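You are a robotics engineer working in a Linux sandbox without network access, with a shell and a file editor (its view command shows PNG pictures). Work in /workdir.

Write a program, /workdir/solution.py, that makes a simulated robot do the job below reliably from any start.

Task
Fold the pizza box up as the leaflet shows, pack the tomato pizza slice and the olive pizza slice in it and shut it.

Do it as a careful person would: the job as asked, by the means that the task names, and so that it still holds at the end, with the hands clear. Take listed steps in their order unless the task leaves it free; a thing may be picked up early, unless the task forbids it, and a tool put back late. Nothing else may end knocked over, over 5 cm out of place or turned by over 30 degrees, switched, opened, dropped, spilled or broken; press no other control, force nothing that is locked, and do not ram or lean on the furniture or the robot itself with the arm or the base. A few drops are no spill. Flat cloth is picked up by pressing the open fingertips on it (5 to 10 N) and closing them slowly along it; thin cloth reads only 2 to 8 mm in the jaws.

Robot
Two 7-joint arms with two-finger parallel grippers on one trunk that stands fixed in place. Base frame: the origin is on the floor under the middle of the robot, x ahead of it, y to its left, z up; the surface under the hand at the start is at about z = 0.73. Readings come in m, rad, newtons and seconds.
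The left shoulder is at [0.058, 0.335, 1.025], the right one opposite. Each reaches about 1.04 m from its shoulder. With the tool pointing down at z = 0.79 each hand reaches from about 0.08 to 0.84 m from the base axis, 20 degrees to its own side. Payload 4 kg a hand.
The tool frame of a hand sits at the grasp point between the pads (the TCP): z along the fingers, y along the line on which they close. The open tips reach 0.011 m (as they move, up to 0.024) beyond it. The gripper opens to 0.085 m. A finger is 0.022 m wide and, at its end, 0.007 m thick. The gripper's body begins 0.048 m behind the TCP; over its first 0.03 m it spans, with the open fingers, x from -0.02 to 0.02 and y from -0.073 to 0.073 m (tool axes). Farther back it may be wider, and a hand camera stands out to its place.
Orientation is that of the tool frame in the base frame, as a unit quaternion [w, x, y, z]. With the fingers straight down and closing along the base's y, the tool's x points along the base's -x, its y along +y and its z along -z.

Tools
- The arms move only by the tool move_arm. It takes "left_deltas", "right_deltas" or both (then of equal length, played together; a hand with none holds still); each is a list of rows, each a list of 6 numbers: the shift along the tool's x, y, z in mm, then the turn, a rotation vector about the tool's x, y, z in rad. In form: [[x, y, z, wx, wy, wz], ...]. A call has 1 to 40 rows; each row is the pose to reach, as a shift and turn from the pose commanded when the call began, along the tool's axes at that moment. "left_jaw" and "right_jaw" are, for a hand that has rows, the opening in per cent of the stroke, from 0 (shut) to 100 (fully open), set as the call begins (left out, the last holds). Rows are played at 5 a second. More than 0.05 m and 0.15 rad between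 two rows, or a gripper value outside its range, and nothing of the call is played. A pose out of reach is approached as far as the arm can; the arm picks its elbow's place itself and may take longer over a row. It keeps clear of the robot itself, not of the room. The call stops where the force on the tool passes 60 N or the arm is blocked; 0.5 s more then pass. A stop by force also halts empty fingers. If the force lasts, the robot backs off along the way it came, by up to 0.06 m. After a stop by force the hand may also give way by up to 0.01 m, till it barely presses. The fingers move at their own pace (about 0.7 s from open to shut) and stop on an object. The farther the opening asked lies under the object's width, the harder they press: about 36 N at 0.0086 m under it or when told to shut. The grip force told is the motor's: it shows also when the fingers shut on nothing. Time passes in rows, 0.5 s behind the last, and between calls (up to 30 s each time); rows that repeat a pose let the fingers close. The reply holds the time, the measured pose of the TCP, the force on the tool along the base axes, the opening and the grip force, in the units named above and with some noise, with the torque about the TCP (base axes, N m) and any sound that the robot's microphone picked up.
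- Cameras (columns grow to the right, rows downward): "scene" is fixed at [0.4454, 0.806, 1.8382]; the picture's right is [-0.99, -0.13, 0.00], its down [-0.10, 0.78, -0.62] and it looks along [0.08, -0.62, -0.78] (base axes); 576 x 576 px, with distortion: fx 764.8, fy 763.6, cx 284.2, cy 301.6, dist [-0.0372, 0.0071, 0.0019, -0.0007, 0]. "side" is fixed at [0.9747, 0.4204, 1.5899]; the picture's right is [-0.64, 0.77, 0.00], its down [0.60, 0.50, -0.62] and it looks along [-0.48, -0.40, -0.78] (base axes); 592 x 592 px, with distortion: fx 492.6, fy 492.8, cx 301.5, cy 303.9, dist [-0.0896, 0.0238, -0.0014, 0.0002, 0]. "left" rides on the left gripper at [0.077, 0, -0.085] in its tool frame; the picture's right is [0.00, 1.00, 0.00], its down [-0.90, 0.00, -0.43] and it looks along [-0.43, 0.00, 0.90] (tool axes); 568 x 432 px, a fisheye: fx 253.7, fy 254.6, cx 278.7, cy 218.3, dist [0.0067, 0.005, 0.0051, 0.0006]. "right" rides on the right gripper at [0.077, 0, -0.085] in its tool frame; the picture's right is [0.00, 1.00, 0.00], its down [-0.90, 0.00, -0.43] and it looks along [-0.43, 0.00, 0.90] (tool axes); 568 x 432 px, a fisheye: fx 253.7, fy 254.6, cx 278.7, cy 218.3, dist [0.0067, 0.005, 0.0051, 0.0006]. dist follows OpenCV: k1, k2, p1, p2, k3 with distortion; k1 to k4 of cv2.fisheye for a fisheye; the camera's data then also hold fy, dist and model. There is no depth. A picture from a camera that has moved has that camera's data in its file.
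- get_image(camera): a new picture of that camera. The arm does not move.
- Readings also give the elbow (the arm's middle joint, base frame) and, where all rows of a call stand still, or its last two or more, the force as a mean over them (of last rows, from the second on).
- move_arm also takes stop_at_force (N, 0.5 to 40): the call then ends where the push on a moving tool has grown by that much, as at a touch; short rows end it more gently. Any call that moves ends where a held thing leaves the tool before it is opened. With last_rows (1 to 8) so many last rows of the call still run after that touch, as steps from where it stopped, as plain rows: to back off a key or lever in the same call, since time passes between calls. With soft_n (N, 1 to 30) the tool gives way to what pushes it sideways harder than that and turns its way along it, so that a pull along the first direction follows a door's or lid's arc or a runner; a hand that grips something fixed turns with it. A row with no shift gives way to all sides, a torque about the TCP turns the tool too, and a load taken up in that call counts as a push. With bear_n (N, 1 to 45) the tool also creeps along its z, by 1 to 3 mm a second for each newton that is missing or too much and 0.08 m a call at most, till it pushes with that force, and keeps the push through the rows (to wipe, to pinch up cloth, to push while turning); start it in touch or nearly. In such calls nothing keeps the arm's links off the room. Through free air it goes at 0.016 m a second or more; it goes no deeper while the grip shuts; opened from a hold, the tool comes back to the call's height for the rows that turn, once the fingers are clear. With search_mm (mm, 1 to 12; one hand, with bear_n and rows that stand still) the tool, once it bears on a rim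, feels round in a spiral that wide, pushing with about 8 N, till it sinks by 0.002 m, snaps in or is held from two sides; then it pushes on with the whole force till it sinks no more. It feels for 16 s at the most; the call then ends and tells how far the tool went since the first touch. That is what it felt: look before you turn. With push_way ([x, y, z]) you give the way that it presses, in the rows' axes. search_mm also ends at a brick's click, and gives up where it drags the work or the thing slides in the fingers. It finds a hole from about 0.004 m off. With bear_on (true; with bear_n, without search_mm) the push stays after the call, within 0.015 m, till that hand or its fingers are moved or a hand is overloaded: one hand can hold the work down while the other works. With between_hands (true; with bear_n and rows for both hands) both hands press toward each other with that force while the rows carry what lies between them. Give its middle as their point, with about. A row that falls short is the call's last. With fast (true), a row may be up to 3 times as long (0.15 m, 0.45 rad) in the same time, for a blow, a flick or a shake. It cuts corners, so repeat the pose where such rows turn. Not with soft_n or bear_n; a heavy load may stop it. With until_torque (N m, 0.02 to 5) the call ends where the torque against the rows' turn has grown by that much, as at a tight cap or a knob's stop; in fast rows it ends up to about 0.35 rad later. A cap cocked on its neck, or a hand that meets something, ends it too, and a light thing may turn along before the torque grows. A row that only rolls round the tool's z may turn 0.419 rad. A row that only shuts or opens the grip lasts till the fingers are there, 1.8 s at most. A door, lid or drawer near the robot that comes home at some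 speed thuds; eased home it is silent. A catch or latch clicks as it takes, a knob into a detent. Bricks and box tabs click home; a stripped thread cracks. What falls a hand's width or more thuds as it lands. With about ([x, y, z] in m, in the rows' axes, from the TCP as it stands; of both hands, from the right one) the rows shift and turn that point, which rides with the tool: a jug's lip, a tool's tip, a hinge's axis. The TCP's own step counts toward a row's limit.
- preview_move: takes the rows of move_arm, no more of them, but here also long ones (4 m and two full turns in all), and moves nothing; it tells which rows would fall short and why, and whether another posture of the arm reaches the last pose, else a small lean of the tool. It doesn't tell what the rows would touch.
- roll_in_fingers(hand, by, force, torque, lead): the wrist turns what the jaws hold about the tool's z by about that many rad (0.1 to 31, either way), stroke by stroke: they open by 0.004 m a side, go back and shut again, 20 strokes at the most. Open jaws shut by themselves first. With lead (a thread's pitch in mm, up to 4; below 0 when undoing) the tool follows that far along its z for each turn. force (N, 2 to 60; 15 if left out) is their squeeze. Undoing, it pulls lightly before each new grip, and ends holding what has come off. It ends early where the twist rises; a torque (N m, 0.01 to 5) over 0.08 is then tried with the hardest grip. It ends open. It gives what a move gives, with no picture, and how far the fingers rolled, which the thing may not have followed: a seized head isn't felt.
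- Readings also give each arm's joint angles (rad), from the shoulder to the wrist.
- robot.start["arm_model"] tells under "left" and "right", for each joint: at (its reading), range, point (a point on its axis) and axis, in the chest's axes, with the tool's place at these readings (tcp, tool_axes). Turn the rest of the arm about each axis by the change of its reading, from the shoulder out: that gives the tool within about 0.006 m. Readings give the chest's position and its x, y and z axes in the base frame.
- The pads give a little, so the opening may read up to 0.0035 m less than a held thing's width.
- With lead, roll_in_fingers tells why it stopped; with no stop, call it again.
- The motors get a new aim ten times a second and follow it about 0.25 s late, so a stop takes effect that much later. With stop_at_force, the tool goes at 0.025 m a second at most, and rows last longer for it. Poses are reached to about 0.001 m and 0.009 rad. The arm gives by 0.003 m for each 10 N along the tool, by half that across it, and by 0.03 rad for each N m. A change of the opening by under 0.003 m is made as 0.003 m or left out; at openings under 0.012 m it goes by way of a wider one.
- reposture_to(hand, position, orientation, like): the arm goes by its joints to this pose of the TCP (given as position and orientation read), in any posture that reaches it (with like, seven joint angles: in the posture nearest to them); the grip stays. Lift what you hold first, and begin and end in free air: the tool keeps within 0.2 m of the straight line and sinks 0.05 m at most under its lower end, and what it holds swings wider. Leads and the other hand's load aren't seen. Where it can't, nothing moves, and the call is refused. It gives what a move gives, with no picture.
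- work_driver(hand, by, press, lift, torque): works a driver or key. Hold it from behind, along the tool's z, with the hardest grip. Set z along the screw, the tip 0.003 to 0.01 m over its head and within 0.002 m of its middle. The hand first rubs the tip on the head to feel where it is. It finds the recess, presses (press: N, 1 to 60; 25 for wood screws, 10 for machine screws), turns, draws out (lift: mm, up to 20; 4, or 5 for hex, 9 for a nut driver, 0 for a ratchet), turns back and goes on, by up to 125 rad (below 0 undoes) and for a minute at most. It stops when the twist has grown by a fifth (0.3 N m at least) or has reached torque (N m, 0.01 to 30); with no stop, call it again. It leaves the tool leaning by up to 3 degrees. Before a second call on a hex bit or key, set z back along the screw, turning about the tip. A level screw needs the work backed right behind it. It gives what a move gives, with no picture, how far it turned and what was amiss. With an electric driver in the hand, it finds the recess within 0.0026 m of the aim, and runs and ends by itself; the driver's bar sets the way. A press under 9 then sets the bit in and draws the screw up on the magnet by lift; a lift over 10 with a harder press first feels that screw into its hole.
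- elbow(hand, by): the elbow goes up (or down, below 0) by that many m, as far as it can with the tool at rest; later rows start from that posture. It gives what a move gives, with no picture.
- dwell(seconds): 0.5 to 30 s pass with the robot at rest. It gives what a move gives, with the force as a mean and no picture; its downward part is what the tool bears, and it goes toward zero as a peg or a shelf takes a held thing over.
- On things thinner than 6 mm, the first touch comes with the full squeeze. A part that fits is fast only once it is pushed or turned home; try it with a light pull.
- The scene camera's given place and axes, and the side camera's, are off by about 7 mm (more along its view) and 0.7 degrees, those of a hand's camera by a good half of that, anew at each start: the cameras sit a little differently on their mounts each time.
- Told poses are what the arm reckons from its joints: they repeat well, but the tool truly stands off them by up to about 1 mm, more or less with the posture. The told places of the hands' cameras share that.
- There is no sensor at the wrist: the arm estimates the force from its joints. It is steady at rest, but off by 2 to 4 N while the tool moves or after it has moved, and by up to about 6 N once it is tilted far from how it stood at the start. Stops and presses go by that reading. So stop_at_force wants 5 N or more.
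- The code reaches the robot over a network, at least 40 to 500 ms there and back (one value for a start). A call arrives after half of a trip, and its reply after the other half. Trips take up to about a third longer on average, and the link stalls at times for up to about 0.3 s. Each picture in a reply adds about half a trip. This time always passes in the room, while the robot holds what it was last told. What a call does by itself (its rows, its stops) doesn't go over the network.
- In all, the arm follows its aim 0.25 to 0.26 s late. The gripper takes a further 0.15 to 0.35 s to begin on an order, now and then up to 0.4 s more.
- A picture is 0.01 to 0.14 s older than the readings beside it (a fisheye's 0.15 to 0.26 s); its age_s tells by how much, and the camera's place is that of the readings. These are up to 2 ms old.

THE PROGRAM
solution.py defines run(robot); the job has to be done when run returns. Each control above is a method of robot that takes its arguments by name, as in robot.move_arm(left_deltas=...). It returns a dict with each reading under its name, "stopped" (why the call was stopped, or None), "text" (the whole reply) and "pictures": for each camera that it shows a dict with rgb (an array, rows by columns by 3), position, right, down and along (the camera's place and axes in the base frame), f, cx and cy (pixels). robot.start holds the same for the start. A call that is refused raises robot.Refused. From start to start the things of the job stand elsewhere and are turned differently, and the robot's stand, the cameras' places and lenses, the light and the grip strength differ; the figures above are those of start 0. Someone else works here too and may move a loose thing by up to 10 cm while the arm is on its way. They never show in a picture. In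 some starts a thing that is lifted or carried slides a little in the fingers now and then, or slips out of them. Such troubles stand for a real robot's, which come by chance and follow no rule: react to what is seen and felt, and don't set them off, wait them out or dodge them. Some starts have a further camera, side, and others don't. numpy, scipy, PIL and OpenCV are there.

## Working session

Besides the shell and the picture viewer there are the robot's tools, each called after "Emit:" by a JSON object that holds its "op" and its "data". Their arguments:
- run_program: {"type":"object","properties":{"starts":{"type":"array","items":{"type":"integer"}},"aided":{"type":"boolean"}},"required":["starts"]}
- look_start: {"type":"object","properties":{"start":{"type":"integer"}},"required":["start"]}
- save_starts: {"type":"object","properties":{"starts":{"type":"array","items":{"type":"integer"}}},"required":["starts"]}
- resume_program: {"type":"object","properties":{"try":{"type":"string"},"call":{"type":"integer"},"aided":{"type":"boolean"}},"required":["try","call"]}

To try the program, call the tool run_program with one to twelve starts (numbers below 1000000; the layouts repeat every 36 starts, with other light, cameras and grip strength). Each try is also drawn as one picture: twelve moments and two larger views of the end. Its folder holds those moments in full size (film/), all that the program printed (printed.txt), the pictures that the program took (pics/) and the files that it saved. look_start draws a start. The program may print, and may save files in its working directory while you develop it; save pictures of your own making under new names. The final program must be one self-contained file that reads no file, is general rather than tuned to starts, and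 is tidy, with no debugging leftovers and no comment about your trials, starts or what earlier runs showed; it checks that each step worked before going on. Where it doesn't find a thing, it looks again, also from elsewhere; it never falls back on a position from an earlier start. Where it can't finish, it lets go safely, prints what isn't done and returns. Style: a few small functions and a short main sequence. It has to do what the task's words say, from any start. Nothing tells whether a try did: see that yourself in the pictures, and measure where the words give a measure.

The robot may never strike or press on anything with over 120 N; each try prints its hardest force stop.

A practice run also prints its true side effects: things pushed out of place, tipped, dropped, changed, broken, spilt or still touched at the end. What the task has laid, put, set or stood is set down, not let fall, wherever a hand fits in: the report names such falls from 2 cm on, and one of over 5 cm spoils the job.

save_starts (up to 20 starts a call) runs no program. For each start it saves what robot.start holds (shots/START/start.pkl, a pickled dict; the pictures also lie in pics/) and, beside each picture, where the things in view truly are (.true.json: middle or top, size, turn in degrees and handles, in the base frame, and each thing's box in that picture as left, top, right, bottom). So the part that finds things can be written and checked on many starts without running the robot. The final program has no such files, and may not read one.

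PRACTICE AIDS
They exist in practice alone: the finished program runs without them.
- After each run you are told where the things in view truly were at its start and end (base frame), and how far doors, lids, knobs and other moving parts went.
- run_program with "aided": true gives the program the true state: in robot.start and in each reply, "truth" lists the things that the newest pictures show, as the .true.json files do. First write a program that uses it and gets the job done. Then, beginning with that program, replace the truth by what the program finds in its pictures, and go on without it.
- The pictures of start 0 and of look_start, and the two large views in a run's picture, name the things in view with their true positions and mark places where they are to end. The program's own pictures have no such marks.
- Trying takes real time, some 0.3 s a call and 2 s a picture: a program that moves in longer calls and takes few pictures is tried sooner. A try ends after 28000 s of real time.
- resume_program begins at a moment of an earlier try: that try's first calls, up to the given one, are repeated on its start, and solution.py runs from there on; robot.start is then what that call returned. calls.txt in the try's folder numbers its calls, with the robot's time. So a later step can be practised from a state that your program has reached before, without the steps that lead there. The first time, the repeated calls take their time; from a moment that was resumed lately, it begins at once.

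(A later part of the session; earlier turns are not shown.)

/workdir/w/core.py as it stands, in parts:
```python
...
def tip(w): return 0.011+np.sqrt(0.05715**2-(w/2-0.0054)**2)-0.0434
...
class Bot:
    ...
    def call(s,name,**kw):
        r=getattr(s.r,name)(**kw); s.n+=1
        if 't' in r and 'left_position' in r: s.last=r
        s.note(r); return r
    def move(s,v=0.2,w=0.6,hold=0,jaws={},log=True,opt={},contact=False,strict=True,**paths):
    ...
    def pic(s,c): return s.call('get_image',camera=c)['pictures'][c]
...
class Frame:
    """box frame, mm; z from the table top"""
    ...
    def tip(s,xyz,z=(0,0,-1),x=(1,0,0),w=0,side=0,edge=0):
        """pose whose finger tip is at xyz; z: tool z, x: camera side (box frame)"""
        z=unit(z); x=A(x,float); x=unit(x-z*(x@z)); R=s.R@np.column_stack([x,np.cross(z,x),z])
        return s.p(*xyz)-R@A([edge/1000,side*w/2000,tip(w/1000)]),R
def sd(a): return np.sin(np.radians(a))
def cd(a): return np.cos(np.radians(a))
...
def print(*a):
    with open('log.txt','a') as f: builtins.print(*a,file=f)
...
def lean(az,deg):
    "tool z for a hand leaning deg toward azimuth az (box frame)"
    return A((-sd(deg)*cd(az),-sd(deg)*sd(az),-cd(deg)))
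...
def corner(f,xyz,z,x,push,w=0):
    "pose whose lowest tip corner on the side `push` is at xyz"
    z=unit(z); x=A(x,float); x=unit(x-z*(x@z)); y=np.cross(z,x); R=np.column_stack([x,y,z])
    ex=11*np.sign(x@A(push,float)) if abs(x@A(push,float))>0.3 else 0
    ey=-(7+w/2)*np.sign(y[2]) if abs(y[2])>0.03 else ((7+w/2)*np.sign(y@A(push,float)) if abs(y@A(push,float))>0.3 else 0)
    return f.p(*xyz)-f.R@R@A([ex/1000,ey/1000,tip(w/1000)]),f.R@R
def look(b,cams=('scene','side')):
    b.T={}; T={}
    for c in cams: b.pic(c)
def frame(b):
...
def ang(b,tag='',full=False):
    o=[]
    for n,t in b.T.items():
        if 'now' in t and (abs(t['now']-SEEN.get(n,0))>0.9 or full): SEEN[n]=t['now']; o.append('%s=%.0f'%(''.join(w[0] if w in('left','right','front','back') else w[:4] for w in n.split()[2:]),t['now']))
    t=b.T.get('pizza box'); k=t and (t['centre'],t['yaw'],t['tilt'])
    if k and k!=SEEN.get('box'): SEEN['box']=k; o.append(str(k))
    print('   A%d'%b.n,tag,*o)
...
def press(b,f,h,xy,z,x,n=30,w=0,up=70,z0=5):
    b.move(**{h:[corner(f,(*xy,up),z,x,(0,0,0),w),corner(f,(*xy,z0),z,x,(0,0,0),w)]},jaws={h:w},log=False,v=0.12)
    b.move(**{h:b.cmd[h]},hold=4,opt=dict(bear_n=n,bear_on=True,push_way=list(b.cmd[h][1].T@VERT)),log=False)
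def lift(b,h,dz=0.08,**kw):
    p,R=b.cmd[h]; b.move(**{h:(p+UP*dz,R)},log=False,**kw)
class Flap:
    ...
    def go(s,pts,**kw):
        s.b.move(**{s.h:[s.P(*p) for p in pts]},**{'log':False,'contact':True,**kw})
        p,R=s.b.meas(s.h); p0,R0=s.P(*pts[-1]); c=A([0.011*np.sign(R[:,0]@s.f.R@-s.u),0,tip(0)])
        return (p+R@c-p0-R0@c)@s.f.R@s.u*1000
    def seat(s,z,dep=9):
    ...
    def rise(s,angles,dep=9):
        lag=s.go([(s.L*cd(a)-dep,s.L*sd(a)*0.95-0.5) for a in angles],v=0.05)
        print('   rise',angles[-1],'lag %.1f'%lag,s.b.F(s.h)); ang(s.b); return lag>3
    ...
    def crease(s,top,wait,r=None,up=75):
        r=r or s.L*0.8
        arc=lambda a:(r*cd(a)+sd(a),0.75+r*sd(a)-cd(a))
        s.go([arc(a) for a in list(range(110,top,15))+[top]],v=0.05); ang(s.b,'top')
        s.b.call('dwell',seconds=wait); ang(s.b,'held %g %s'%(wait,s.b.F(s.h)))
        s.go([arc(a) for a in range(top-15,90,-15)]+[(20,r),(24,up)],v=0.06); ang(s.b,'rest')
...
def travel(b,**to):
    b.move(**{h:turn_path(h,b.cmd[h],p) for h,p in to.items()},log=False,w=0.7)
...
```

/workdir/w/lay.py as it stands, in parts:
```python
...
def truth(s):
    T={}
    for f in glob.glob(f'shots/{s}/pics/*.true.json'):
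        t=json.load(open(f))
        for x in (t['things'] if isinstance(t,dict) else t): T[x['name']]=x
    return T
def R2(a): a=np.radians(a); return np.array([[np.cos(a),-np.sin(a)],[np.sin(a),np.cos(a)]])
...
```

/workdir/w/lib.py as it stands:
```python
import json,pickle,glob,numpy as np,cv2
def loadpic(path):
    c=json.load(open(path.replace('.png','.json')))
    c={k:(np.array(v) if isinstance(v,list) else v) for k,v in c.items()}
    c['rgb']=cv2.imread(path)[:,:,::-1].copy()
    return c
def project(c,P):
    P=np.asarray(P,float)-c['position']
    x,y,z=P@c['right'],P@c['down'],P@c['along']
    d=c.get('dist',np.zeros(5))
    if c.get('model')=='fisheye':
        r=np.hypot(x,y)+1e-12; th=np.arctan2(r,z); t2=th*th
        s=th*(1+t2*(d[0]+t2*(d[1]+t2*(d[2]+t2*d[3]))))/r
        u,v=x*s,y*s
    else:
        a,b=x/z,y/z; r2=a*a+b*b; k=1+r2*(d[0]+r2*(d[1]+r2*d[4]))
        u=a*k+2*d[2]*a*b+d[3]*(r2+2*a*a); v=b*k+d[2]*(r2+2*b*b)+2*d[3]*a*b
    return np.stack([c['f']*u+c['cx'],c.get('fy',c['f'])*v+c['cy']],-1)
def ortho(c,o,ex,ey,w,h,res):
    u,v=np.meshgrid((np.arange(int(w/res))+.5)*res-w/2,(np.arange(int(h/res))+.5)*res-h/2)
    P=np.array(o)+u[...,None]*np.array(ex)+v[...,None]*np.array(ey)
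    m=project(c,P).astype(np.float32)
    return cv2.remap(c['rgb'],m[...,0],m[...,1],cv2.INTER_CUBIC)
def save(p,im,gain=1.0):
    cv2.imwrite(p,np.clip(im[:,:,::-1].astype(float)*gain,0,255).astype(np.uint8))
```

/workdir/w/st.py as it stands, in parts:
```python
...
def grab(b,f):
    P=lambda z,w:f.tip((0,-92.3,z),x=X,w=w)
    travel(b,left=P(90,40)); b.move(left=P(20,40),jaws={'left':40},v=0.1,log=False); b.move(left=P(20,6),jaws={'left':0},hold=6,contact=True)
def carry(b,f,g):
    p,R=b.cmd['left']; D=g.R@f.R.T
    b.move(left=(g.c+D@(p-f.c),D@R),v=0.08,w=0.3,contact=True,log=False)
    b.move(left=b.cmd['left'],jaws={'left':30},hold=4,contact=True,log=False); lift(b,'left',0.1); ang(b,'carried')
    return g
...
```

```bash
cd /workdir; d=$(ls -d runs/* | tail -1); echo $d; cut -c1-200 $d/log.txt
```

```text
runs/035_start4
   A2 start lidflap=89 rbear=83 lbear=87 rside=90 lside=90 innewall=86 walltop=93 fwall=90 ([0.345, -0.031, 0.731], 180.0, 0)
   FRAME 0.3450 -0.0308 180.0 n=5
   A3 top lidflap=138
   A4 held 0.5 [ 0.7 -0.7  3.1]
   A5 rest lidflap=74
8 t370 right [ 0.3447 -0.3597  0.7647] err [-0.3 -0.7  0.1] 0.003 F [ 0.9 -0.1  3.3] w 0.0019  
   A8 pinched lidflap=90
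CALL handle 12
   A13 (5, 10) [ 1.4  1.1 -0.6] lidflap=79 lid=5 bwall=6 lfear=90
   A14 (20, 30) [-1.8  1.6 -2.4] lidflap=57 lid=10 bwall=22 ([0.345, -0.032, 0.731], 180.0, 0)
   A15 (40, 50) [ 0.1  0.7 -3.6] lidflap=38 lid=8 bwall=44 rbear=87 lbear=88 ([0.346, -0.032, 0.731], 180.0, 0)
   A16 (60, 70) [-0.4  0.1 -5.3] lidflap=18 lid=6 bwall=65 rbear=88
   A17 (80, 88) [ 1.1 -2.6 -4.6] lidflap=0 lid=5 bwall=84 rbear=89 lbear=89 ([0.346, -0.033, 0.731], 180.0, 0)
CALL top 17
   A20 (80, 70, 60, 50) [-0.2  1.2  2.5] lidflap=39 lid=2 bwall=49 rbear=87 lbear=88
   A21 (40, 30, 20) [ 0.  -1.4  3.4] lidflap=70 lid=-2 bwall=22 rbear=84 lbear=87
   A22 (10, 5, 0) [-1.8 -2.5  2.8] lidflap=91 lid=-5 bwall=4
CALL back 22
   A23 open lidflap=38 lid=-3 bwall=6
   A24 free
   A25 later
   A27 end
```

```bash
cd /workdir; cat > w/q.py <<'E'
import sys; sys.path.insert(0,'w')
from lay import *
for s in range(36):
    T=truth(s); b=T['pizza box']; t=T.get('pizza box leaflet'); bd=T['serving board']
    q=np.array([[1,1],[1,-1],[-1,-1],[-1,1]])*np.array(bd['size'][:2])/2@R2(bd['yaw']).T+bd['centre'][:2]
    k=None
    if t:
        r=np.array([[1,1],[1,-1],[-1,-1],[-1,1]])*np.array(t['size'][:2])/2@R2(t['yaw']).T+t['centre'][:2]
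        k=r[np.argsort(r@R2(t['yaw'])[:,1]*np.sign(R2(t['yaw'])[0,1]))[:2]]; k=k[np.argsort(k[:,1])].round(2).tolist()
    o=T['olive pizza slice']; m=T['tomato pizza slice']
    print(s,b['centre'][:2],b['yaw'],'leaf',k,'board',bd['centre'][:2],bd['yaw'],'ymin %.2f'%q[:,1].min(),m['size'] if m['size']!=[0.125,0.054,0.016] else '',o['size'] if o['size']!=[0.125,0.054,0.016] else '',(m['yaw']-bd['yaw'])%180,(o['yaw']-bd['yaw'])%180)
print(T['olive pizza slice']); print([n for n in T])
E
python3 w/q.py
```

```text
0 [0.588, -0.156] 171.0 leaf None board [0.548, 0.232] -11.0 ymin 0.14   88.0 93.0
1 [0.456, -0.075] 167.0 leaf None board [0.526, 0.261] 25.0 ymin 0.15   88.0 93.0
2 [0.49, -0.229] -175.0 leaf [[0.65, -0.49], [0.64, -0.07]] board [0.508, 0.179] -158.0 ymin 0.07   88.0 93.0Traceback (most recent call last):
  File "/workdir/w/q.py", line 4, in <module>
    T=truth(s); b=T['pizza box']; t=T.get('pizza box leaflet'); bd=T['serving board']
                                                                   ~^^^^^^^^^^^^^^^^^
KeyError: 'serving board'
```

```bash
cd /workdir; ls shots/3 shots/3/pics; cat > w/q.py <<'E'
import sys; sys.path.insert(0,'w')
from lay import *
for s in range(36):
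    T=truth(s); b=T['pizza box']; t=T.get('pizza box leaflet'); bd=T.get('serving board')
    k=None; txt=''
    if t:
        r=np.array([[1,1],[1,-1],[-1,-1],[-1,1]])*np.array(t['size'][:2])/2@R2(t['yaw']).T+t['centre'][:2]
        k=r[np.argsort(r@R2(t['yaw'])[:,1]*np.sign(R2(t['yaw'])[0,1]))[:2]]; k=k[np.argsort(k[:,1])].round(2).tolist()
    if bd:
        q=np.array([[1,1],[1,-1],[-1,-1],[-1,1]])*np.array(bd['size'][:2])/2@R2(bd['yaw']).T+bd['centre'][:2]
        txt='%s %s ymin %.2f'%(bd['centre'][:2],bd['yaw'],q[:,1].min())
    print(s,b['centre'][:2],b['yaw'],k,txt,[T[n]['size'] for n in T if 'slice' in n and T[n]['size']!=[0.125,0.054,0.016]] or '')
print(T['olive pizza slice'])
E
python3 w/q.py
```

```text
shots/3:
pics
start.pkl

shots/3/pics:
000_left.json
000_left.png
000_left.true.json
000_right.json
000_right.png
000_right.true.json
000_scene.json
000_scene.png
000_scene.true.json
000_side.json
000_side.png
000_side.true.json
0 [0.588, -0.156] 171.0 None [0.548, 0.232] -11.0 ymin 0.14 
1 [0.456, -0.075] 167.0 None [0.526, 0.261] 25.0 ymin 0.15 
2 [0.49, -0.229] -175.0 [[0.65, -0.49], [0.64, -0.07]] [0.508, 0.179] -158.0 ymin 0.07 
3 [0.426, 0.0] -153.0 None  
4 [0.367, -0.083] 180.0 [[0.71, -0.35], [0.58, 0.05]] [0.355, 0.27] -26.0 ymin 0.16 
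5 [0.574, -0.226] 163.0 None [0.471, 0.149] -165.0 ymin 0.05 
6 [0.46, -0.281] -173.0 None [0.588, 0.081] 118.0 ymin -0.03 
7 [0.388, -0.208] -180.0 [[0.58, -0.43], [0.55, -0.01]] [0.362, 0.2] 78.0 ymin 0.10 
8 [0.452, -0.217] -171.0 None [0.513, 0.187] 24.0 ymin 0.08 
9 [0.397, -0.149] 167.0 [[0.58, -0.44], [0.71, -0.04]] [0.464, 0.181] 105.0 ymin 0.08 
10 [0.345, -0.012] -175.0 [[0.67, -0.27], [0.66, 0.15]]  
11 [0.522, -0.071] -178.0 None [0.596, 0.238] 168.0 ymin 0.14 
12 [0.569, -0.233] -162.0 None [0.566, 0.135] -52.0 ymin 0.02 
13 [0.372, -0.153] -157.0 [[0.61, -0.4], [0.61, 0.02]] [0.452, 0.265] 44.0 ymin 0.15 
14 [0.41, -0.141] -160.0 [[0.64, -0.34], [0.61, 0.08]] [0.456, 0.133] -11.0 ymin 0.04 
15 [0.495, -0.1] 147.0 None [0.423, 0.23] 167.0 ymin 0.13 
16 [0.449, -0.179] 156.0 [[0.59, -0.36], [0.72, 0.04]] [0.414, 0.256] -133.0 ymin 0.14 
17 [0.572, -0.018] -153.0 None [0.587, 0.31] -84.0 ymin 0.22 
18 [0.484, -0.226] 178.0 None [0.583, 0.136] 32.0 ymin 0.02 
19 [0.417, -0.125] 165.0 [[0.61, -0.35], [0.58, 0.07]] [0.445, 0.122] -141.0 ymin 0.01 
20 [0.457, -0.154] 170.0 [[0.75, -0.43], [0.66, -0.02]] [0.466, 0.203] -45.0 ymin 0.09 
21 [0.476, -0.28] 179.0 None [0.589, 0.13] -105.0 ymin 0.03 
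22 [0.333, -0.035] 179.0 [[0.63, -0.28], [0.54, 0.13]] [0.349, 0.254] -70.0 ymin 0.15 
23 [0.405, -0.162] 168.0 None [0.493, 0.203] 30.0 ymin 0.09 
24 [0.458, -0.316] -165.0 None [0.514, 0.073] 22.0 ymin -0.03 
25 [0.386, -0.205] -164.0 [[0.64, -0.51], [0.57, -0.1]] [0.359, 0.147] 107.0 ymin 0.04 
26 [0.379, -0.247] -174.0 [[0.58, -0.34], [0.73, 0.06]] [0.394, 0.2] -112.0 ymin 0.09 
27 [0.493, -0.16] 39.0 None [0.411, 0.273] 91.0 ymin 0.19 
28 [0.401, -0.299] -173.0 [[0.58, -0.51], [0.68, -0.1]] [0.437, 0.073] -33.0 ymin -0.04 
29 [0.467, -0.044] -152.0 None [0.472, 0.301] 171.0 ymin 0.21 
30 [0.436, -0.1] 164.0 [[0.69, -0.45], [0.68, -0.03]] [0.482, 0.207] -147.0 ymin 0.09 
31 [0.398, -0.076] 176.0 None [0.341, 0.241] -104.0 ymin 0.14 
32 [0.389, -0.164] -147.0 [[0.67, -0.33], [0.75, 0.08]] [0.436, 0.222] -8.0 ymin 0.13 
33 [0.503, -0.197] 161.0 [[0.74, -0.32], [0.67, 0.09]] [0.489, 0.207] 37.0 ymin 0.09 
34 [0.387, -0.286] 178.0 [[0.62, -0.38], [0.65, 0.04]] [0.403, 0.111] 64.0 ymin -0.00 
35 [0.39, -0.193] 162.0 [[0.59, -0.42], [0.59, 0.0]] [0.458, 0.195] 32.0 ymin 0.08 
{'name': 'olive pizza slice', 'centre': [0.494, 0.218, 0.75], 'size': [0.125, 0.054, 0.016], 'yaw': 125.0, 'tilt': 0, 'foot_top_z': [0.742, 0.758], 'box': [240, 115, 327, 188]}
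```

```bash
cd /workdir; cat > w/e4.py <<'E'
def edge(F,first=True):
    F.go([(F.L+7,75)],jaws={F.h:0},v=0.15)
    for k in range(4):
        F.seat(25)
        if F.rise([1,2,3.5,5,7.5,10,13,16,19,22]): break
    F.seat(20); F.rise([2,4,7,11,15,19,23,28])
    F.go([(F.L*cd(a)-9,F.L*sd(a)*0.95) for a in (34,40)]+[(1,F.L*0.61)],v=0.05); ang(F.b,'up')
def wings(b,f):
    travel(b,right=corner(f,(-25,275,90),lean(90,40),X,(0,0,0)),left=f.tip((150,245,110),x=X))
    press(b,f,'right',(-25,275),lean(90,40),X)
    F=Flap(b,f,'left',(87.3,245),(1,0),43.7,X); edge(F); F.crease(160,12)
    lift(b,'left',0.05); lift(b,'right',0.12); look(b); f=frame(b)
    grab(b,f); f=carry(b,f,Frame((0.31,-0.03),180)); look(b); f=frame(b)
    travel(b,left=corner(f,(0,215,110),lean(-90,45),X,(0,0,0)),right=f.tip((-150,245,110),x=X))
    press(b,f,'left',(0,215),lean(-90,45),X)
    F=Flap(b,f,'right',(-87.3,245),(-1,0),43.7,X); edge(F); F.crease(160,12)
    print('CALL wings',b.n); x=(0,-1,0)
    travel(b,right=f.tip((0,390,100),x=x))
    F=Flap(b,f,'right',(0,328.2),(0,1),43.8,x)
    F.go([(F.L+7,75),(F.L+7,6)],v=0.1); F.go([(F.L*cd(a)-9,F.L*sd(a)*0.95) for a in (11,19,28,34,40)]+[(1,F.L*0.61)],v=0.05); ang(b,'up')
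    F.crease(168,12); lift(b,'right',0.1); lift(b,'left',0.1)
    print('CALL flap',b.n)
def pack(b,f,name,Y,steps):
    t=b.T[name]; az=(t['yaw']-185)%180+185; g=Frame(t['centre'],az); x=(1,0,0)
    travel(b,left=g.tip((0,0,110),x=x,w=70)); b.move(left=g.tip((0,0,15),x=x,w=54),jaws={'left':68},v=0.1,log=False)
    for w in steps:
        b.move(left=b.cmd['left'],jaws={'left':w},hold=4,log=False,contact=True); print('   grip',w,b.last['left_gripper_width'],b.last['left_grasp_force'])
    F0=b.F('left'); lift(b,'left',0.1,v=0.08); print('   lifted',b.last['left_gripper_width'],b.last['left_grasp_force'],b.F('left')-F0,b.T[name]['centre'],b.T[name]['tilt'])
    x=(1,0,0) if az<270 else X
    travel(b,left=f.tip((0,Y,115),x=x,w=54)); b.move(left=f.tip((0,Y,5),x=x,w=54),v=0.08,contact=True)
    b.move(left=b.cmd['left'],jaws={'left':60},hold=3,log=False,contact=True); lift(b,'left',0.15,v=0.1); print('   put',b.T[name]['centre'],b.T[name]['yaw'],b.T[name]['tilt']); ang(b)
def main(b):
    b.move(right=b.cmd['right'],jaws={'right':50},hold=4,contact=True,log=False); lift(b,'right',0.1); lift(b,'left',0.1)
    look(b); ang(b,'start'); f=frame(b)
    wings(b,f)
    look(b); f=frame(b); b.pic('left')
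    pack(b,f,'tomato pizza slice',47,(55,52)); look(b)
    pack(b,f,'olive pizza slice',-22,(56,53,50))
    print('CALL packed',b.n)
E
cat w/core.py w/st.py w/e4.py > solution.py
```

```text
(no output)
```

Emit:
{"op": "resume_program", "data": {"try": "035_start4", "call": 204, "aided": true}}

```text
start 4: the program ran to its end; ended at 585 s after 79 calls; force stops 0; side effects: none; picture: runs/036_start4/film.png
truly, at the start (base frame, m): pizza box middle [0.367, -0.083, 0.731], turned 180.0 degrees; tomato pizza slice middle [0.317, 0.289, 0.75], turned 62.0 degrees; pizza box inside top [0.367, -0.084, 0.732], turned 180.0 degrees; olive pizza slice middle [0.394, 0.251, 0.75], turned 67.0 degrees; serving board middle [0.355, 0.27, 0.736], turned -26.0 degrees; bottle pump middle [0.501, 0.57, 0.796], turned 0.0 degrees; pizza box left side middle [0.484, -0.084, 0.731], turned to 0.0 degrees (shut 90.0, open 0.0); pizza box left front ear middle [0.485, 0.038, 0.731], turned to -0.0 degrees (shut 90.0, open 0.0); pizza box left back ear middle [0.483, -0.204, 0.731], turned to 0.0 degrees (shut 90.0, open 0.0); pizza box front wall middle [0.368, 0.038, 0.731], turned to -0.0 degrees (shut 90.0, open 0.0); pizza box back wall middle [0.366, -0.204, 0.731], turned to -0.0 degrees (shut 90.0, open 0.0); pizza box leaflet middle [0.732, -0.117, 0.863], turned -72.0 degrees; pizza box wall top middle [0.368, 0.066, 0.731], turned to -0.0 degrees (shut 90.0, open 0.0); pizza box inner wall middle [0.369, 0.094, 0.731], turned to -0.0 degrees (shut 90.0, open 0.0); pizza box right side middle [0.25, -0.082, 0.731], turned to 0.0 degrees (shut 90.0, open 0.0); palm brush middle [0.58, 0.575, 0.774], turned 90.0 degrees
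truly, at the end (base frame, m): pizza box middle [0.311, -0.033, 0.731], turned 180.0 degrees; tomato pizza slice middle [0.311, -0.082, 0.74], turned -2.0 degrees; pizza box inside top [0.311, -0.034, 0.732], turned 180.0 degrees; olive pizza slice middle [0.311, -0.01, 0.74], turned 0.0 degrees; pizza box wall top middle [0.311, 0.06, 0.783], turned to 92.6 degrees (shut 90.0, open 0.0); pizza box inner wall middle [0.311, 0.057, 0.757], turned to 86.6 degrees (shut 90.0, open 0.0); pizza box front wall middle [0.311, 0.062, 0.757], turned to 89.5 degrees (shut 90.0, open 0.0); pizza box left side middle [0.401, -0.033, 0.757], turned to 90.2 degrees (shut 90.0, open 0.0); pizza box right side middle [0.219, -0.032, 0.757], turned to 89.4 degrees (shut 90.0, open 0.0); pizza box lid flap middle [0.309, -0.357, 0.753], turned to 100.9 degrees (shut 90.0, open 0.0); pizza box left back ear middle [0.373, -0.127, 0.757], turned to 86.7 degrees (shut 90.0, open 0.0); pizza box right back ear middle [0.247, -0.128, 0.757], turned to 83.5 degrees (shut 90.0, open 0.0); pizza box back wall middle [0.31, -0.154, 0.731], turned to 0.7 degrees (shut 90.0, open 0.0); pizza box left lid wing middle [0.396, -0.275, 0.752], turned to 94.3 degrees (shut 90.0, open 0.0); pizza box right lid wing middle [0.223, -0.274, 0.752], turned to 93.4 degrees (shut 90.0, open 0.0); pizza box lid middle [0.31, -0.271, 0.731], turned to -0.8 degrees (shut 90.0, open 0.0)
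truly, parts that move: pizza box left side turns from 90 (shut) to 0 (open) degrees: 0 at the start, 0 to 90.3 on the way, 90.2 at the end; pizza box left front ear turns from 90 (shut) to 0 (open) degrees: -0 at the start, -0 to -0 on the way, -0 at the end; pizza box left back ear turns from 90 (shut) to 0 (open) degrees: 0 at the start, 0 to 89.4 on the way, 86.7 at the end; pizza box front wall turns from 90 (shut) to 0 (open) degrees: -0 at the start, -0 to 89.6 on the way, 89.5 at the end; pizza box back wall turns from 90 (shut) to 0 (open) degrees: -0 at the start, -0.1 to 84.3 on the way, 0.7 at the end; pizza box wall top turns from 90 (shut) to 0 (open) degrees: -0 at the start, -0 to 93.5 on the way, 92.6 at the end; pizza box inner wall turns from 90 (shut) to 0 (open) degrees: -0 at the start, -0 to 87.1 on the way, 86.6 at the end; pizza box right side turns from 90 (shut) to 0 (open) degrees: 0 at the start, 0 to 90.3 on the way, 89.4 at the end
```

```bash
cd /workdir; d=$(ls -d runs/* | tail -1); echo $d; cut -c1-200 $d/log.txt
```

```text
runs/036_start4
   A5 start lidflap=38 walltop=93 innewall=86 lside=90 fwall=90 rside=89 lbear=87 rbear=84 lid=-2 bwall=7 ([0.346, -0.032, 0.731], -180.0, 0)
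   FRAME 0.3458 -0.0318 -179.8 n=5
   TEXT 6 ['left hand out of reach, approached as far as the arm can: row 12 (row 12: the arm would meet the other arm; short by 0.023 m and 0.035 rad)']
   seat lag 10.2 [-11.    1.2   3.2]
   rise 22 lag 9.1 [-10.3   0.7  -0.2]
   A12  lidflap=35 lid=0 bwall=0 rlidwing=19 ([0.348, -0.031, 0.732], 180.0, 0)
   seat lag 8.1 [-7.   3.9  2.7]
   rise 28 lag 8.9 [-8.7  2.3  1.4]
   A15  rlidwing=29 ([0.348, -0.031, 0.731], 180.0, 0)
   A16 up rlidwing=87
   A17 top rlidwing=157
   A18 held 12 [-0.4  1.2  2.1]
   A19 rest rlidwing=94
   FRAME 0.3478 -0.0319 179.8 n=4
26 t459 left [0.3484 0.0599 0.7748] err [ 0.3 -0.5  0.1] 0.005 F [-1.   0.   0.7] w 0.0065  
   A29 carried lid=-1 ([0.31, -0.031, 0.731], -180.0, 0)
   FRAME 0.3100 -0.0310 180.0 n=5
   seat lag 9.5 [13.   1.   3.4]
   rise 22 lag 8.2 [10.6  0.4  2.9]
   A38  llidwing=25 lid=0 ([0.31, -0.034, 0.731], 180.0, 0)
   seat lag 8.5 [12.5  0.6  1.8]
   rise 28 lag 6.1 [ 8.3 -1.   2.3]
   A41  llidwing=37
   A42 up llidwing=89
   A43 top llidwing=158
   A44 held 12 [0.3 0.3 2.9]
   A45 rest llidwing=94
CALL wings 45
   A48 up lidflap=98 ([0.311, -0.034, 0.731], 180.0, 0)
   A49 top lidflap=169
   A50 held 12 [-1.1 -1.4  4.4]
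   A51 rest lidflap=101
CALL flap 53
   FRAME 0.3108 -0.0328 179.8 n=5
   grip 55 0.0548 0.1
   grip 52 0.0524 1.4
   lifted 0.0524 1.2 [-0.2  0.1 -2.6] [0.318, 0.288, 0.849] 0
63 t554 left [ 0.3114 -0.0792  0.7563] err [0.7 0.6 0.8] 0.003 F [0.9 0.4 2.1] w 0.0524  
   put [0.311, -0.079, 0.74] 0.0 0
   A65  ([0.311, -0.033, 0.731], 180.0, 0)
   grip 56 0.0564 0.2
   grip 53 0.0536 0.0
   grip 50 0.0492 1.9
   lifted 0.0492 1.2 [ 0.  -0.3 -1.9] [0.395, 0.251, 0.85] 0
75 t578 left [ 0.3117 -0.0101  0.7559] err [0.8 0.7 0.4] 0.004 F [-1.9  1.5  1.1] w 0.0492  
   put [0.311, -0.01, 0.74] 0.0 0
   A77 
CALL packed 77
   A79 end
```

```bash
cd /workdir; cp w/e4.py w/e6.py; cat > w/e4.py <<'E'
def main(b):
    look(b); ang(b,'start'); f=frame(b)
    def G(a,psi,R=233.5,w=1.5,off=18): return f.tip((0,94.7+R*cd(a)+off*cd(psi),R*sd(a)+off*sd(psi)),(0,-cd(psi),-sd(psi)),X,w)
    back=(0,1,0)
    travel(b,left=G(0,108,off=90),right=corner(f,(0,420,200),lean(90,20),back,(0,-1,0)))
    b.move(left=G(0,108),jaws={'left':36},v=0.1,log=False); b.move(left=G(0,108),jaws={'left':0},hold=5,contact=True); ang(b,'pinched')
    for aa in ((5,10,20),(30,40,50),(60,70),(80,85)): b.move(left=[G(a,108+a*0.5,234) for a in aa],v=0.1,contact=True,log=False); ang(b,'%s %s'%(aa,b.F('left')))
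    def P(beta,gam,d,t,gap=0):
        th=beta+gam; return corner(f,(0,94.7+52*cd(beta)+d*cd(th)+(1+gap)*sd(th),0.75+52*sd(beta)+d*sd(th)-(1+gap)*cd(th)),lean(90,t),back,(0,-1,0))
    b.move(right=[P(85,0,40,40,70),P(85,0,28,40,10),P(85,0,28,40,0)],v=0.12,contact=True,log=False); ang(b,'behind')
    b.move(left=b.cmd['left'],jaws={'left':30},hold=3,contact=True,log=False); ang(b,'let go')
    b.move(left=G(85,150.5,234,off=80),log=False); ang(b,'off')
    S=lambda Y,z=46:corner(f,(0,Y,z),lean(-90,45),X,(0,1,0))
    b.move(left=[S(-140,140),S(-125),S(-106)],jaws={'left':0},v=0.15,log=False,contact=True); ang(b,'stop'); b.pic('side')
    print('CALL ready',b.n)
    for g,d,t in ((0,28,40),(15,28,35),(30,28,28),(45,30,20),(58,55,12),(68,90,6),(76,120,0),(81,140,0),(85,150,0),(88,152,0),(90,153,0),(91,153,0)):
        b.move(right=P(90,g,d,t),v=0.05,contact=True,log=False); ang(b,'%s %s %s'%(g,b.F('right'),b.F('left')))
        if g in (45,76): b.pic('side')
    b.call('dwell',seconds=5); b.pic('side'); print('CALL down',b.n)
    lift(b,'right',0.15,v=0.05); ang(b,'off'); b.move(left=[S(-130),S(-150,150)],log=False); b.call('dwell',seconds=5); look(b); ang(b,'final',True)
E
cat w/core.py w/st.py w/e4.py > solution.py
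```

```text
(no output)
```

Emit:
{"op": "resume_program", "data": {"try": "036_start4", "call": 281, "aided": true}}

```text
start 4: the program ran to its end; ended at 630 s after 27 calls; force stops 1, the hardest at 64 N; side effects: pizza box lid is still touched; pizza box flap is still touched; picture: runs/037_start4/film.png
truly, at the start (base frame, m): pizza box middle [0.367, -0.083, 0.731], turned 180.0 degrees; tomato pizza slice middle [0.317, 0.289, 0.75], turned 62.0 degrees; pizza box inside top [0.367, -0.084, 0.732], turned 180.0 degrees; olive pizza slice middle [0.394, 0.251, 0.75], turned 67.0 degrees; serving board middle [0.355, 0.27, 0.736], turned -26.0 degrees; bottle pump middle [0.501, 0.57, 0.796], turned 0.0 degrees; pizza box left side middle [0.484, -0.084, 0.731], turned to 0.0 degrees (shut 90.0, open 0.0); pizza box left front ear middle [0.485, 0.038, 0.731], turned to -0.0 degrees (shut 90.0, open 0.0); pizza box left back ear middle [0.483, -0.204, 0.731], turned to 0.0 degrees (shut 90.0, open 0.0); pizza box front wall middle [0.368, 0.038, 0.731], turned to -0.0 degrees (shut 90.0, open 0.0); pizza box back wall middle [0.366, -0.204, 0.731], turned to -0.0 degrees (shut 90.0, open 0.0); pizza box leaflet middle [0.732, -0.117, 0.863], turned -72.0 degrees; pizza box wall top middle [0.368, 0.066, 0.731], turned to -0.0 degrees (shut 90.0, open 0.0); pizza box inner wall middle [0.369, 0.094, 0.731], turned to -0.0 degrees (shut 90.0, open 0.0); pizza box right side middle [0.25, -0.082, 0.731], turned to 0.0 degrees (shut 90.0, open 0.0); palm brush middle [0.58, 0.575, 0.774], turned 90.0 degrees
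truly, at the end (base frame, m): pizza box middle [0.314, -0.016, 0.731], turned -180.0 degrees; olive pizza slice middle [0.314, 0.008, 0.74], turned 0.0 degrees; pizza box wall top middle [0.313, 0.077, 0.783], turned to 92.6 degrees (shut 90.0, open 0.0); pizza box lid flap middle [0.313, 0.073, 0.811], turned to 84.4 degrees (shut 90.0, open 0.0); pizza box lid middle [0.314, -0.022, 0.807], turned to 74.1 degrees (shut 90.0, open 0.0); pizza box front wall middle [0.313, 0.079, 0.757], turned to 89.5 degrees (shut 90.0, open 0.0); pizza box inner wall middle [0.313, 0.074, 0.757], turned to 86.6 degrees (shut 90.0, open 0.0); pizza box left front ear middle [0.375, 0.077, 0.757], turned to 89.6 degrees (shut 90.0, open 0.0); pizza box left lid wing middle [0.4, -0.013, 0.788], turned to 94.2 degrees (shut 90.0, open 0.0); pizza box right lid wing middle [0.227, -0.013, 0.788], turned to 93.4 degrees (shut 90.0, open 0.0); pizza box left side middle [0.405, -0.016, 0.757], turned to 90.1 degrees (shut 90.0, open 0.0); pizza box right side middle [0.222, -0.016, 0.757], turned to 89.5 degrees (shut 90.0, open 0.0); pizza box back wall middle [0.314, -0.11, 0.757], turned to 90.4 degrees (shut 90.0, open 0.0); pizza box right back ear middle [0.25, -0.108, 0.757], turned to 90.0 degrees (shut 90.0, open 0.0); pizza box left back ear middle [0.377, -0.108, 0.757], turned to 90.0 degrees (shut 90.0, open 0.0); serving board middle [0.355, 0.27, 0.736], turned -26.0 degrees
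truly, parts that move: pizza box left side turns from 90 (shut) to 0 (open) degrees: 0 at the start, 0 to 90.3 on the way, 90.1 at the end; pizza box left front ear turns from 90 (shut) to 0 (open) degrees: -0 at the start, -0 to 90.9 on the way, 89.6 at the end; pizza box left back ear turns from 90 (shut) to 0 (open) degrees: 0 at the start, 0 to 90.1 on the way, 90 at the end; pizza box front wall turns from 90 (shut) to 0 (open) degrees: -0 at the start, -0 to 90.5 on the way, 89.5 at the end; pizza box back wall turns from 90 (shut) to 0 (open) degrees: -0 at the start, -0.1 to 91 on the way, 90.4 at the end; pizza box wall top turns from 90 (shut) to 0 (open) degrees: -0 at the start, -0 to 93.5 on the way, 92.6 at the end; pizza box inner wall turns from 90 (shut) to 0 (open) degrees: -0 at the start, -0 to 87.1 on the way, 86.6 at the end; pizza box right side turns from 90 (shut) to 0 (open) degrees: 0 at the start, 0 to 89.5 on the way, 89.5 at the end
```

```bash
cd /workdir; d=$(ls -d runs/* | tail -1); echo $d; cut -c1-200 $d/log.txt
```

```text
runs/037_start4
   A2 start walltop=93 innewall=87 fwall=90 lside=90 lfear=90 rfear=90 rside=89 lidflap=101 lbear=87 rbear=84 llidwing=94 ([0.311, -0.033, 0.731], 180.0, 0)
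   FRAME 0.3108 -0.0326 179.7 n=5
5 t596 left [ 0.3092 -0.3471  0.77  ] err [ 0.1  0.5 -0.5] 0.003 F [ 1.  -0.4  0.4] w 0.0019  
   A5 pinched lidflap=108 bwall=1 lid=-1 rlidwing=93 ([0.311, -0.032, 0.731], 180.0, 0)
   A6 (5, 10, 20) [-0.2  0.   0.6] lidflap=98 bwall=20 lid=0 ([0.31, -0.031, 0.731], 180.0, 0)
   A7 (30, 40, 50) [-1.3  0.   0.3] lidflap=82 lbear=88 rbear=87 bwall=46 lid=5 ([0.311, -0.032, 0.731], 180.0, 0)
   A8 (60, 70) [ 0.5  1.  -0.7] lidflap=72 rbear=88 bwall=64 lid=7 ([0.311, -0.029, 0.731], 180.0, 0)
   A9 (80, 85) [-0.1  0.   2. ] lidflap=65 lbear=89 bwall=78 lid=8 ([0.311, -0.027, 0.731], 180.0, 0)
   A10 behind rbear=89 bwall=80 lid=6
   A11 let go lidflap=82 ([0.311, -0.026, 0.731], 180.0, 0)
   A12 off lid=4 ([0.311, -0.025, 0.731], 180.0, 0)
   A13 stop fwall=90 bwall=81 ([0.311, -0.028, 0.731], 180.0, 0)
CALL ready 14
   A15 0 [-3.1 -1.3  0.6] [-1.6  0.8 -0.1] fwall=90 bwall=86
   A16 15 [-1.9 -1.2  0.2] [-1.6  1.2 -0.7] bwall=90 ([0.311, -0.027, 0.731], 180.0, 0)
   A17 30 [-1.4 -3.4 -0.1] [-1.4  2.8 -0.3] fwall=90 lbear=90 rbear=90 lid=15 ([0.311, -0.026, 0.731], 180.0, 0)
   A18 45 [-1.  -2.5  0.9] [-1.5  3.7  0.1] lid=32
   A20 58 [-0.8 -0.2  0.5] [-1.2  2.1 -0.3] lid=53
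   A21 68 [-1.7 -0.9 -0.5] [-1.2  1.4 -0.1] lid=65 ([0.311, -0.027, 0.731], 180.0, 0)
   A22 76 [ -2.4 -11.6  10. ] [-0.2  7.4 -3.5] lid=72 ([0.311, -0.025, 0.731], 180.0, 0)
   A24 81 [ -3.6 -29.8  28.4] [  1.3  21.6 -11. ] lfear=91 rfear=90 lidflap=84 ([0.312, -0.018, 0.731], 180.0, 0)
   TEXT 25 ['stops so far: 1, the hardest at 64 N']
   BAD right [  2.3 -17.4  17.9] 0.0318706520005164 stopped in row 2 (right hand): the force on the tool passed its limit at 64 N (the readings are from after the stop); the commanded pose is now the 
HALT
   A27 end lid=74 fwall=90 rfear=90 lfear=90 ([0.314, -0.016, 0.731], -180.0, 0)
```

```bash
cd /workdir; cat > w/e4.py <<'E'
def main(b):
    look(b); ang(b,'start'); f=frame(b)
    def G(a,psi,R=233.5,w=1.5,off=18): return f.tip((0,94.7+R*cd(a)+off*cd(psi),R*sd(a)+off*sd(psi)),(0,-cd(psi),-sd(psi)),X,w)
    back=(0,1,0)
    travel(b,left=G(0,112,off=90),right=corner(f,(0,420,200),lean(90,20),back,(0,-1,0)))
    b.move(left=G(0,112),jaws={'left':36},v=0.1,log=False); b.move(left=G(0,112),jaws={'left':0},hold=5,contact=True); ang(b,'pinched')
    for aa in ((5,10,20,30,40,50),(60,70,80)): b.move(left=[G(a,112+a*0.7,233.5) for a in aa],v=0.1,contact=True,log=False); ang(b,'%s %s'%(aa,b.F('left')))
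    def P(beta,gam,d,t,gap=0):
        th=beta+gam; return corner(f,(0,94.7+52*cd(beta)+d*cd(th)+(1+gap)*sd(th),0.75+52*sd(beta)+d*sd(th)-(1+gap)*cd(th)),lean(90,t),back,(0,-1,0))
    b.move(right=[P(80,0,40,45,70),P(80,0,28,45,12),P(80,0,28,45,2)],v=0.12,contact=True,log=False); ang(b,'behind')
    b.move(left=b.cmd['left'],jaws={'left':30},hold=3,contact=True,log=False); ang(b,'let go')
    b.move(left=G(80,168,234,off=80),log=False); ang(b,'off')
    S=lambda Y,z=46:corner(f,(0,Y-9.9,z-9.9),lean(-90,45),X,(0,1,0))
    b.move(left=[S(-130,150),S(-115),S(-96)],jaws={'left':0},v=0.15,log=False,contact=True); ang(b,'stop')
    print('CALL ready',b.n)
    for g,d,t in ((0,28,40),(15,28,35),(30,28,28),(45,30,20),(58,55,12),(67,90,6),(72,120,0)):
        b.move(right=P(90,g,d,t),v=0.05,contact=True,log=False); ang(b,'%s %s %s'%(g,b.F('right'),b.F('left')))
    b.move(left=[S(-108),S(-108,78),S(-82,78)],v=0.06,contact=True,log=False); ang(b,'tuck'); b.pic('side')
    b.move(left=S(-84,66),right=P(90,79,135,0),v=0.03,contact=True,log=False); ang(b,'in %s %s'%(b.F('right'),b.F('left')))
    b.move(left=[S(-108,70),S(-108),S(-96)],v=0.06,contact=True,log=False)
    print('CALL tucked',b.n)
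    for g,d,t in ((83,150,0),(86,155,0),(88,157,0),(90,158,0),(91,158,0)):
        ok=b.move(right=P(90,g,d,t),v=0.025,contact=True,log=False,opt=dict(stop_at_force=15)); ang(b,'%s %s %s'%(g,b.F('right'),b.F('left')))
        if not ok: break
    b.call('dwell',seconds=5); b.pic('side'); print('CALL down',b.n)
    lift(b,'right',0.15,v=0.05); ang(b,'off'); b.move(left=[S(-130),S(-150,150)],log=False); b.call('dwell',seconds=10); look(b); ang(b,'final',True)
E
cat w/core.py w/st.py w/e4.py > solution.py
```

```text
(no output)
```

Emit:
{"op": "resume_program", "data": {"try": "036_start4", "call": 281, "aided": true}}

```text
start 4: the program ran to its end; ended at 660 s after 36 calls; force stops 0; side effects: none; picture: runs/038_start4/film.png
truly, at the start (base frame, m): pizza box middle [0.367, -0.083, 0.731], turned 180.0 degrees; tomato pizza slice middle [0.317, 0.289, 0.75], turned 62.0 degrees; pizza box inside top [0.367, -0.084, 0.732], turned 180.0 degrees; olive pizza slice middle [0.394, 0.251, 0.75], turned 67.0 degrees; serving board middle [0.355, 0.27, 0.736], turned -26.0 degrees; bottle pump middle [0.501, 0.57, 0.796], turned 0.0 degrees; pizza box left side middle [0.484, -0.084, 0.731], turned to 0.0 degrees (shut 90.0, open 0.0); pizza box left front ear middle [0.485, 0.038, 0.731], turned to -0.0 degrees (shut 90.0, open 0.0); pizza box left back ear middle [0.483, -0.204, 0.731], turned to 0.0 degrees (shut 90.0, open 0.0); pizza box front wall middle [0.368, 0.038, 0.731], turned to -0.0 degrees (shut 90.0, open 0.0); pizza box back wall middle [0.366, -0.204, 0.731], turned to -0.0 degrees (shut 90.0, open 0.0); pizza box leaflet middle [0.732, -0.117, 0.863], turned -72.0 degrees; pizza box wall top middle [0.368, 0.066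, 0.731], turned to -0.0 degrees (shut 90.0, open 0.0); pizza box inner wall middle [0.369, 0.094, 0.731], turned to -0.0 degrees (shut 90.0, open 0.0); pizza box right side middle [0.25, -0.082, 0.731], turned to 0.0 degrees (shut 90.0, open 0.0); palm brush middle [0.58, 0.575, 0.774], turned 90.0 degrees
truly, at the end (base frame, m): pizza box middle [0.312, -0.03, 0.731], turned 180.0 degrees; tomato pizza slice middle [0.313, -0.078, 0.74], turned -2.0 degrees; pizza box inside top [0.312, -0.031, 0.732], turned 180.0 degrees; olive pizza slice middle [0.313, -0.007, 0.74], turned 0.0 degrees; pizza box lid flap middle [0.313, 0.035, 0.855], turned to 100.6 degrees (shut 90.0, open 0.0); pizza box wall top middle [0.313, 0.063, 0.783], turned to 92.6 degrees (shut 90.0, open 0.0); pizza box lid middle [0.312, -0.051, 0.829], turned to 64.5 degrees (shut 90.0, open 0.0); pizza box front wall middle [0.313, 0.065, 0.757], turned to 89.5 degrees (shut 90.0, open 0.0); pizza box inner wall middle [0.313, 0.06, 0.757], turned to 86.6 degrees (shut 90.0, open 0.0); pizza box right front ear middle [0.251, 0.063, 0.757], turned to 89.6 degrees (shut 90.0, open 0.0); pizza box right lid wing middle [0.226, -0.036, 0.813], turned to 93.4 degrees (shut 90.0, open 0.0); pizza box left lid wing middle [0.398, -0.037, 0.813], turned to 94.2 degrees (shut 90.0, open 0.0); serving board middle [0.355, 0.27, 0.736], turned -26.0 degrees; pizza box right side middle [0.221, -0.029, 0.757], turned to 89.5 degrees (shut 90.0, open 0.0); pizza box left side middle [0.403, -0.03, 0.757], turned to 90.1 degrees (shut 90.0, open 0.0); pizza box back wall middle [0.312, -0.127, 0.757], turned to 84.8 degrees (shut 90.0, open 0.0)
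truly, parts that move: pizza box left side turns from 90 (shut) to 0 (open) degrees: 0 at the start, 0 to 90.2 on the way, 90.1 at the end; pizza box left front ear turns from 90 (shut) to 0 (open) degrees: -0 at the start, -0 to -0 on the way, -0 at the end; pizza box left back ear turns from 90 (shut) to 0 (open) degrees: 0 at the start, 0 to 90.1 on the way, 90 at the end; pizza box front wall turns from 90 (shut) to 0 (open) degrees: -0 at the start, -0 to 90.5 on the way, 89.5 at the end; pizza box back wall turns from 90 (shut) to 0 (open) degrees: -0 at the start, -0 to 90.5 on the way, 84.8 at the end; pizza box wall top turns from 90 (shut) to 0 (open) degrees: -0 at the start, -0 to 92.6 on the way, 92.6 at the end; pizza box inner wall turns from 90 (shut) to 0 (open) degrees: -0 at the start, -0 to 86.6 on the way, 86.6 at the end; pizza box right side turns from 90 (shut) to 0 (open) degrees: 0 at the start, 0 to 89.5 on the way, 89.5 at the end
```

```bash
cd /workdir; d=$(ls -d runs/* | tail -1); echo $d; cut -c1-200 $d/log.txt
```

```text
runs/038_start4
   A2 start walltop=93 innewall=87 fwall=90 lside=90 rfear=90 rside=89 lidflap=101 lbear=87 rbear=84 llidwing=94 rlidwing=93 ([0.311, -0.033, 0.731], 180.0, 0)
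   FRAME 0.3108 -0.0326 179.7 n=5
5 t596 left [ 0.3091 -0.3444  0.7699] err [-0.   0.4  0.4] 0.004 F [-1.1  2.6  2.2] w 0.0019  
   A5 pinched lidflap=112 lid=-1 ([0.31, -0.032, 0.731], 180.0, 0)
   A6 (5, 10, 20, 30, 40, 50) [-0.1  0.3  2.3] lidflap=96 rbear=87 bwall=45 lid=6 ([0.311, -0.031, 0.731], 180.0, 0)
   A7 (60, 70, 80) [ 0.4 -0.1  1.1] lidflap=87 lbear=89 rbear=89 bwall=72 lid=10 ([0.312, -0.029, 0.731], 180.0, 0)
   A8 behind lidflap=88 bwall=74 lid=6 ([0.312, -0.028, 0.731], 180.0, 0)
   A9 let go bwall=62 lid=3 ([0.312, -0.005, 0.731], 180.0, 0)
   A10 off
   A11 stop bwall=75 lid=5 ([0.312, -0.029, 0.731], 180.0, 0)
CALL ready 11
   A12 0 [-2.4 -1.1 -0.6] [0.4 2.4 0. ] bwall=87
   A13 15 [-1.8 -0.9  0.6] [0.2 3.  0. ] lbear=90 rbear=90 bwall=90 lid=8
   A14 30 [-3.  -3.5  1. ] [0.6 4.1 0.3] fwall=90 lid=18 ([0.312, -0.028, 0.731], 180.0, 0)
   A15 45 [-1.6 -2.5  2. ] [0.6 5.1 0.8] lid=36
   A16 58 [-0.7 -3.   1.9] [0.7 3.5 0.3] lid=54 ([0.312, -0.029, 0.731], 180.0, 0)
   A17 67 [-0.7  0.2 -0.1] [0.9 2.7 0.7] lid=65
   A18 72 [ 0.3 -1.6  0.2] [0.7 2.7 0.3] lid=70
   A19 tuck fwall=90 lidflap=105
   A21 in [-0.7 -1.   0.9] [-0.4  1.7  1.2] lid=78
CALL tucked 22
   A23 83 [-1.  -1.5  1.9] [0.3 1.5 0.8] lidflap=101 lid=82 ([0.312, -0.03, 0.731], 180.0, 0)
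   A24 86 [-0.4 -1.7  2.2] [0.3 1.6 0.6] lid=85
   A25 88 [-1.  -0.8  2.6] [0.3 1.5 0.7] lid=87
   A26 90 [-1.2  0.3  1.8] [0.3 1.5 0.7] lid=89
   A27 91 [-1.2  0.1  1.8] [0.2 1.6 0.7] lid=90
CALL down 29
   A30 off bwall=85 lid=65
   A34 final lidflap=101 walltop=93 lid=64 fwall=90 innewall=87 rfear=90 rlidwing=93 llidwing=94 rside=90 lside=90 bwall=85
   A36 end
```

```bash
cd /workdir; cp w/e4.py w/e7.py; cat > w/e4.py <<'E'
def main(b):
    look(b); ang(b,'start'); f=frame(b); back=(0,1,0)
    def P(beta,gam,d,t,gap=0):
        th=beta+gam; return corner(f,(0,94.7+52*cd(beta)+d*cd(th)+(1+gap)*sd(th),0.75+52*sd(beta)+d*sd(th)-(1+gap)*cd(th)),lean(90,t),back,(0,-1,0))
    for g in (92,93,94,95,96,97):
        ok=b.move(right=P(90,g,158,0),v=0.025,contact=True,log=False,opt=dict(stop_at_force=15)); ang(b,'%s %s %s'%(g,b.F('right'),b.F('left')))
        if not ok: break
    b.call('dwell',seconds=2); b.pic('side')
    lift(b,'right',0.1,v=0.05); ang(b,'off')
    b.move(right=[P(90,g,158,0) for g in (60,70,80,91)],v=0.05,contact=True,log=False)
    for k in range(3): b.call('dwell',seconds=30)
    lift(b,'right',0.1,v=0.05); ang(b,'off'); b.call('dwell',seconds=20); ang(b,'later')
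E
cat w/core.py w/st.py w/e4.py > solution.py
```

```text
(no output)
```

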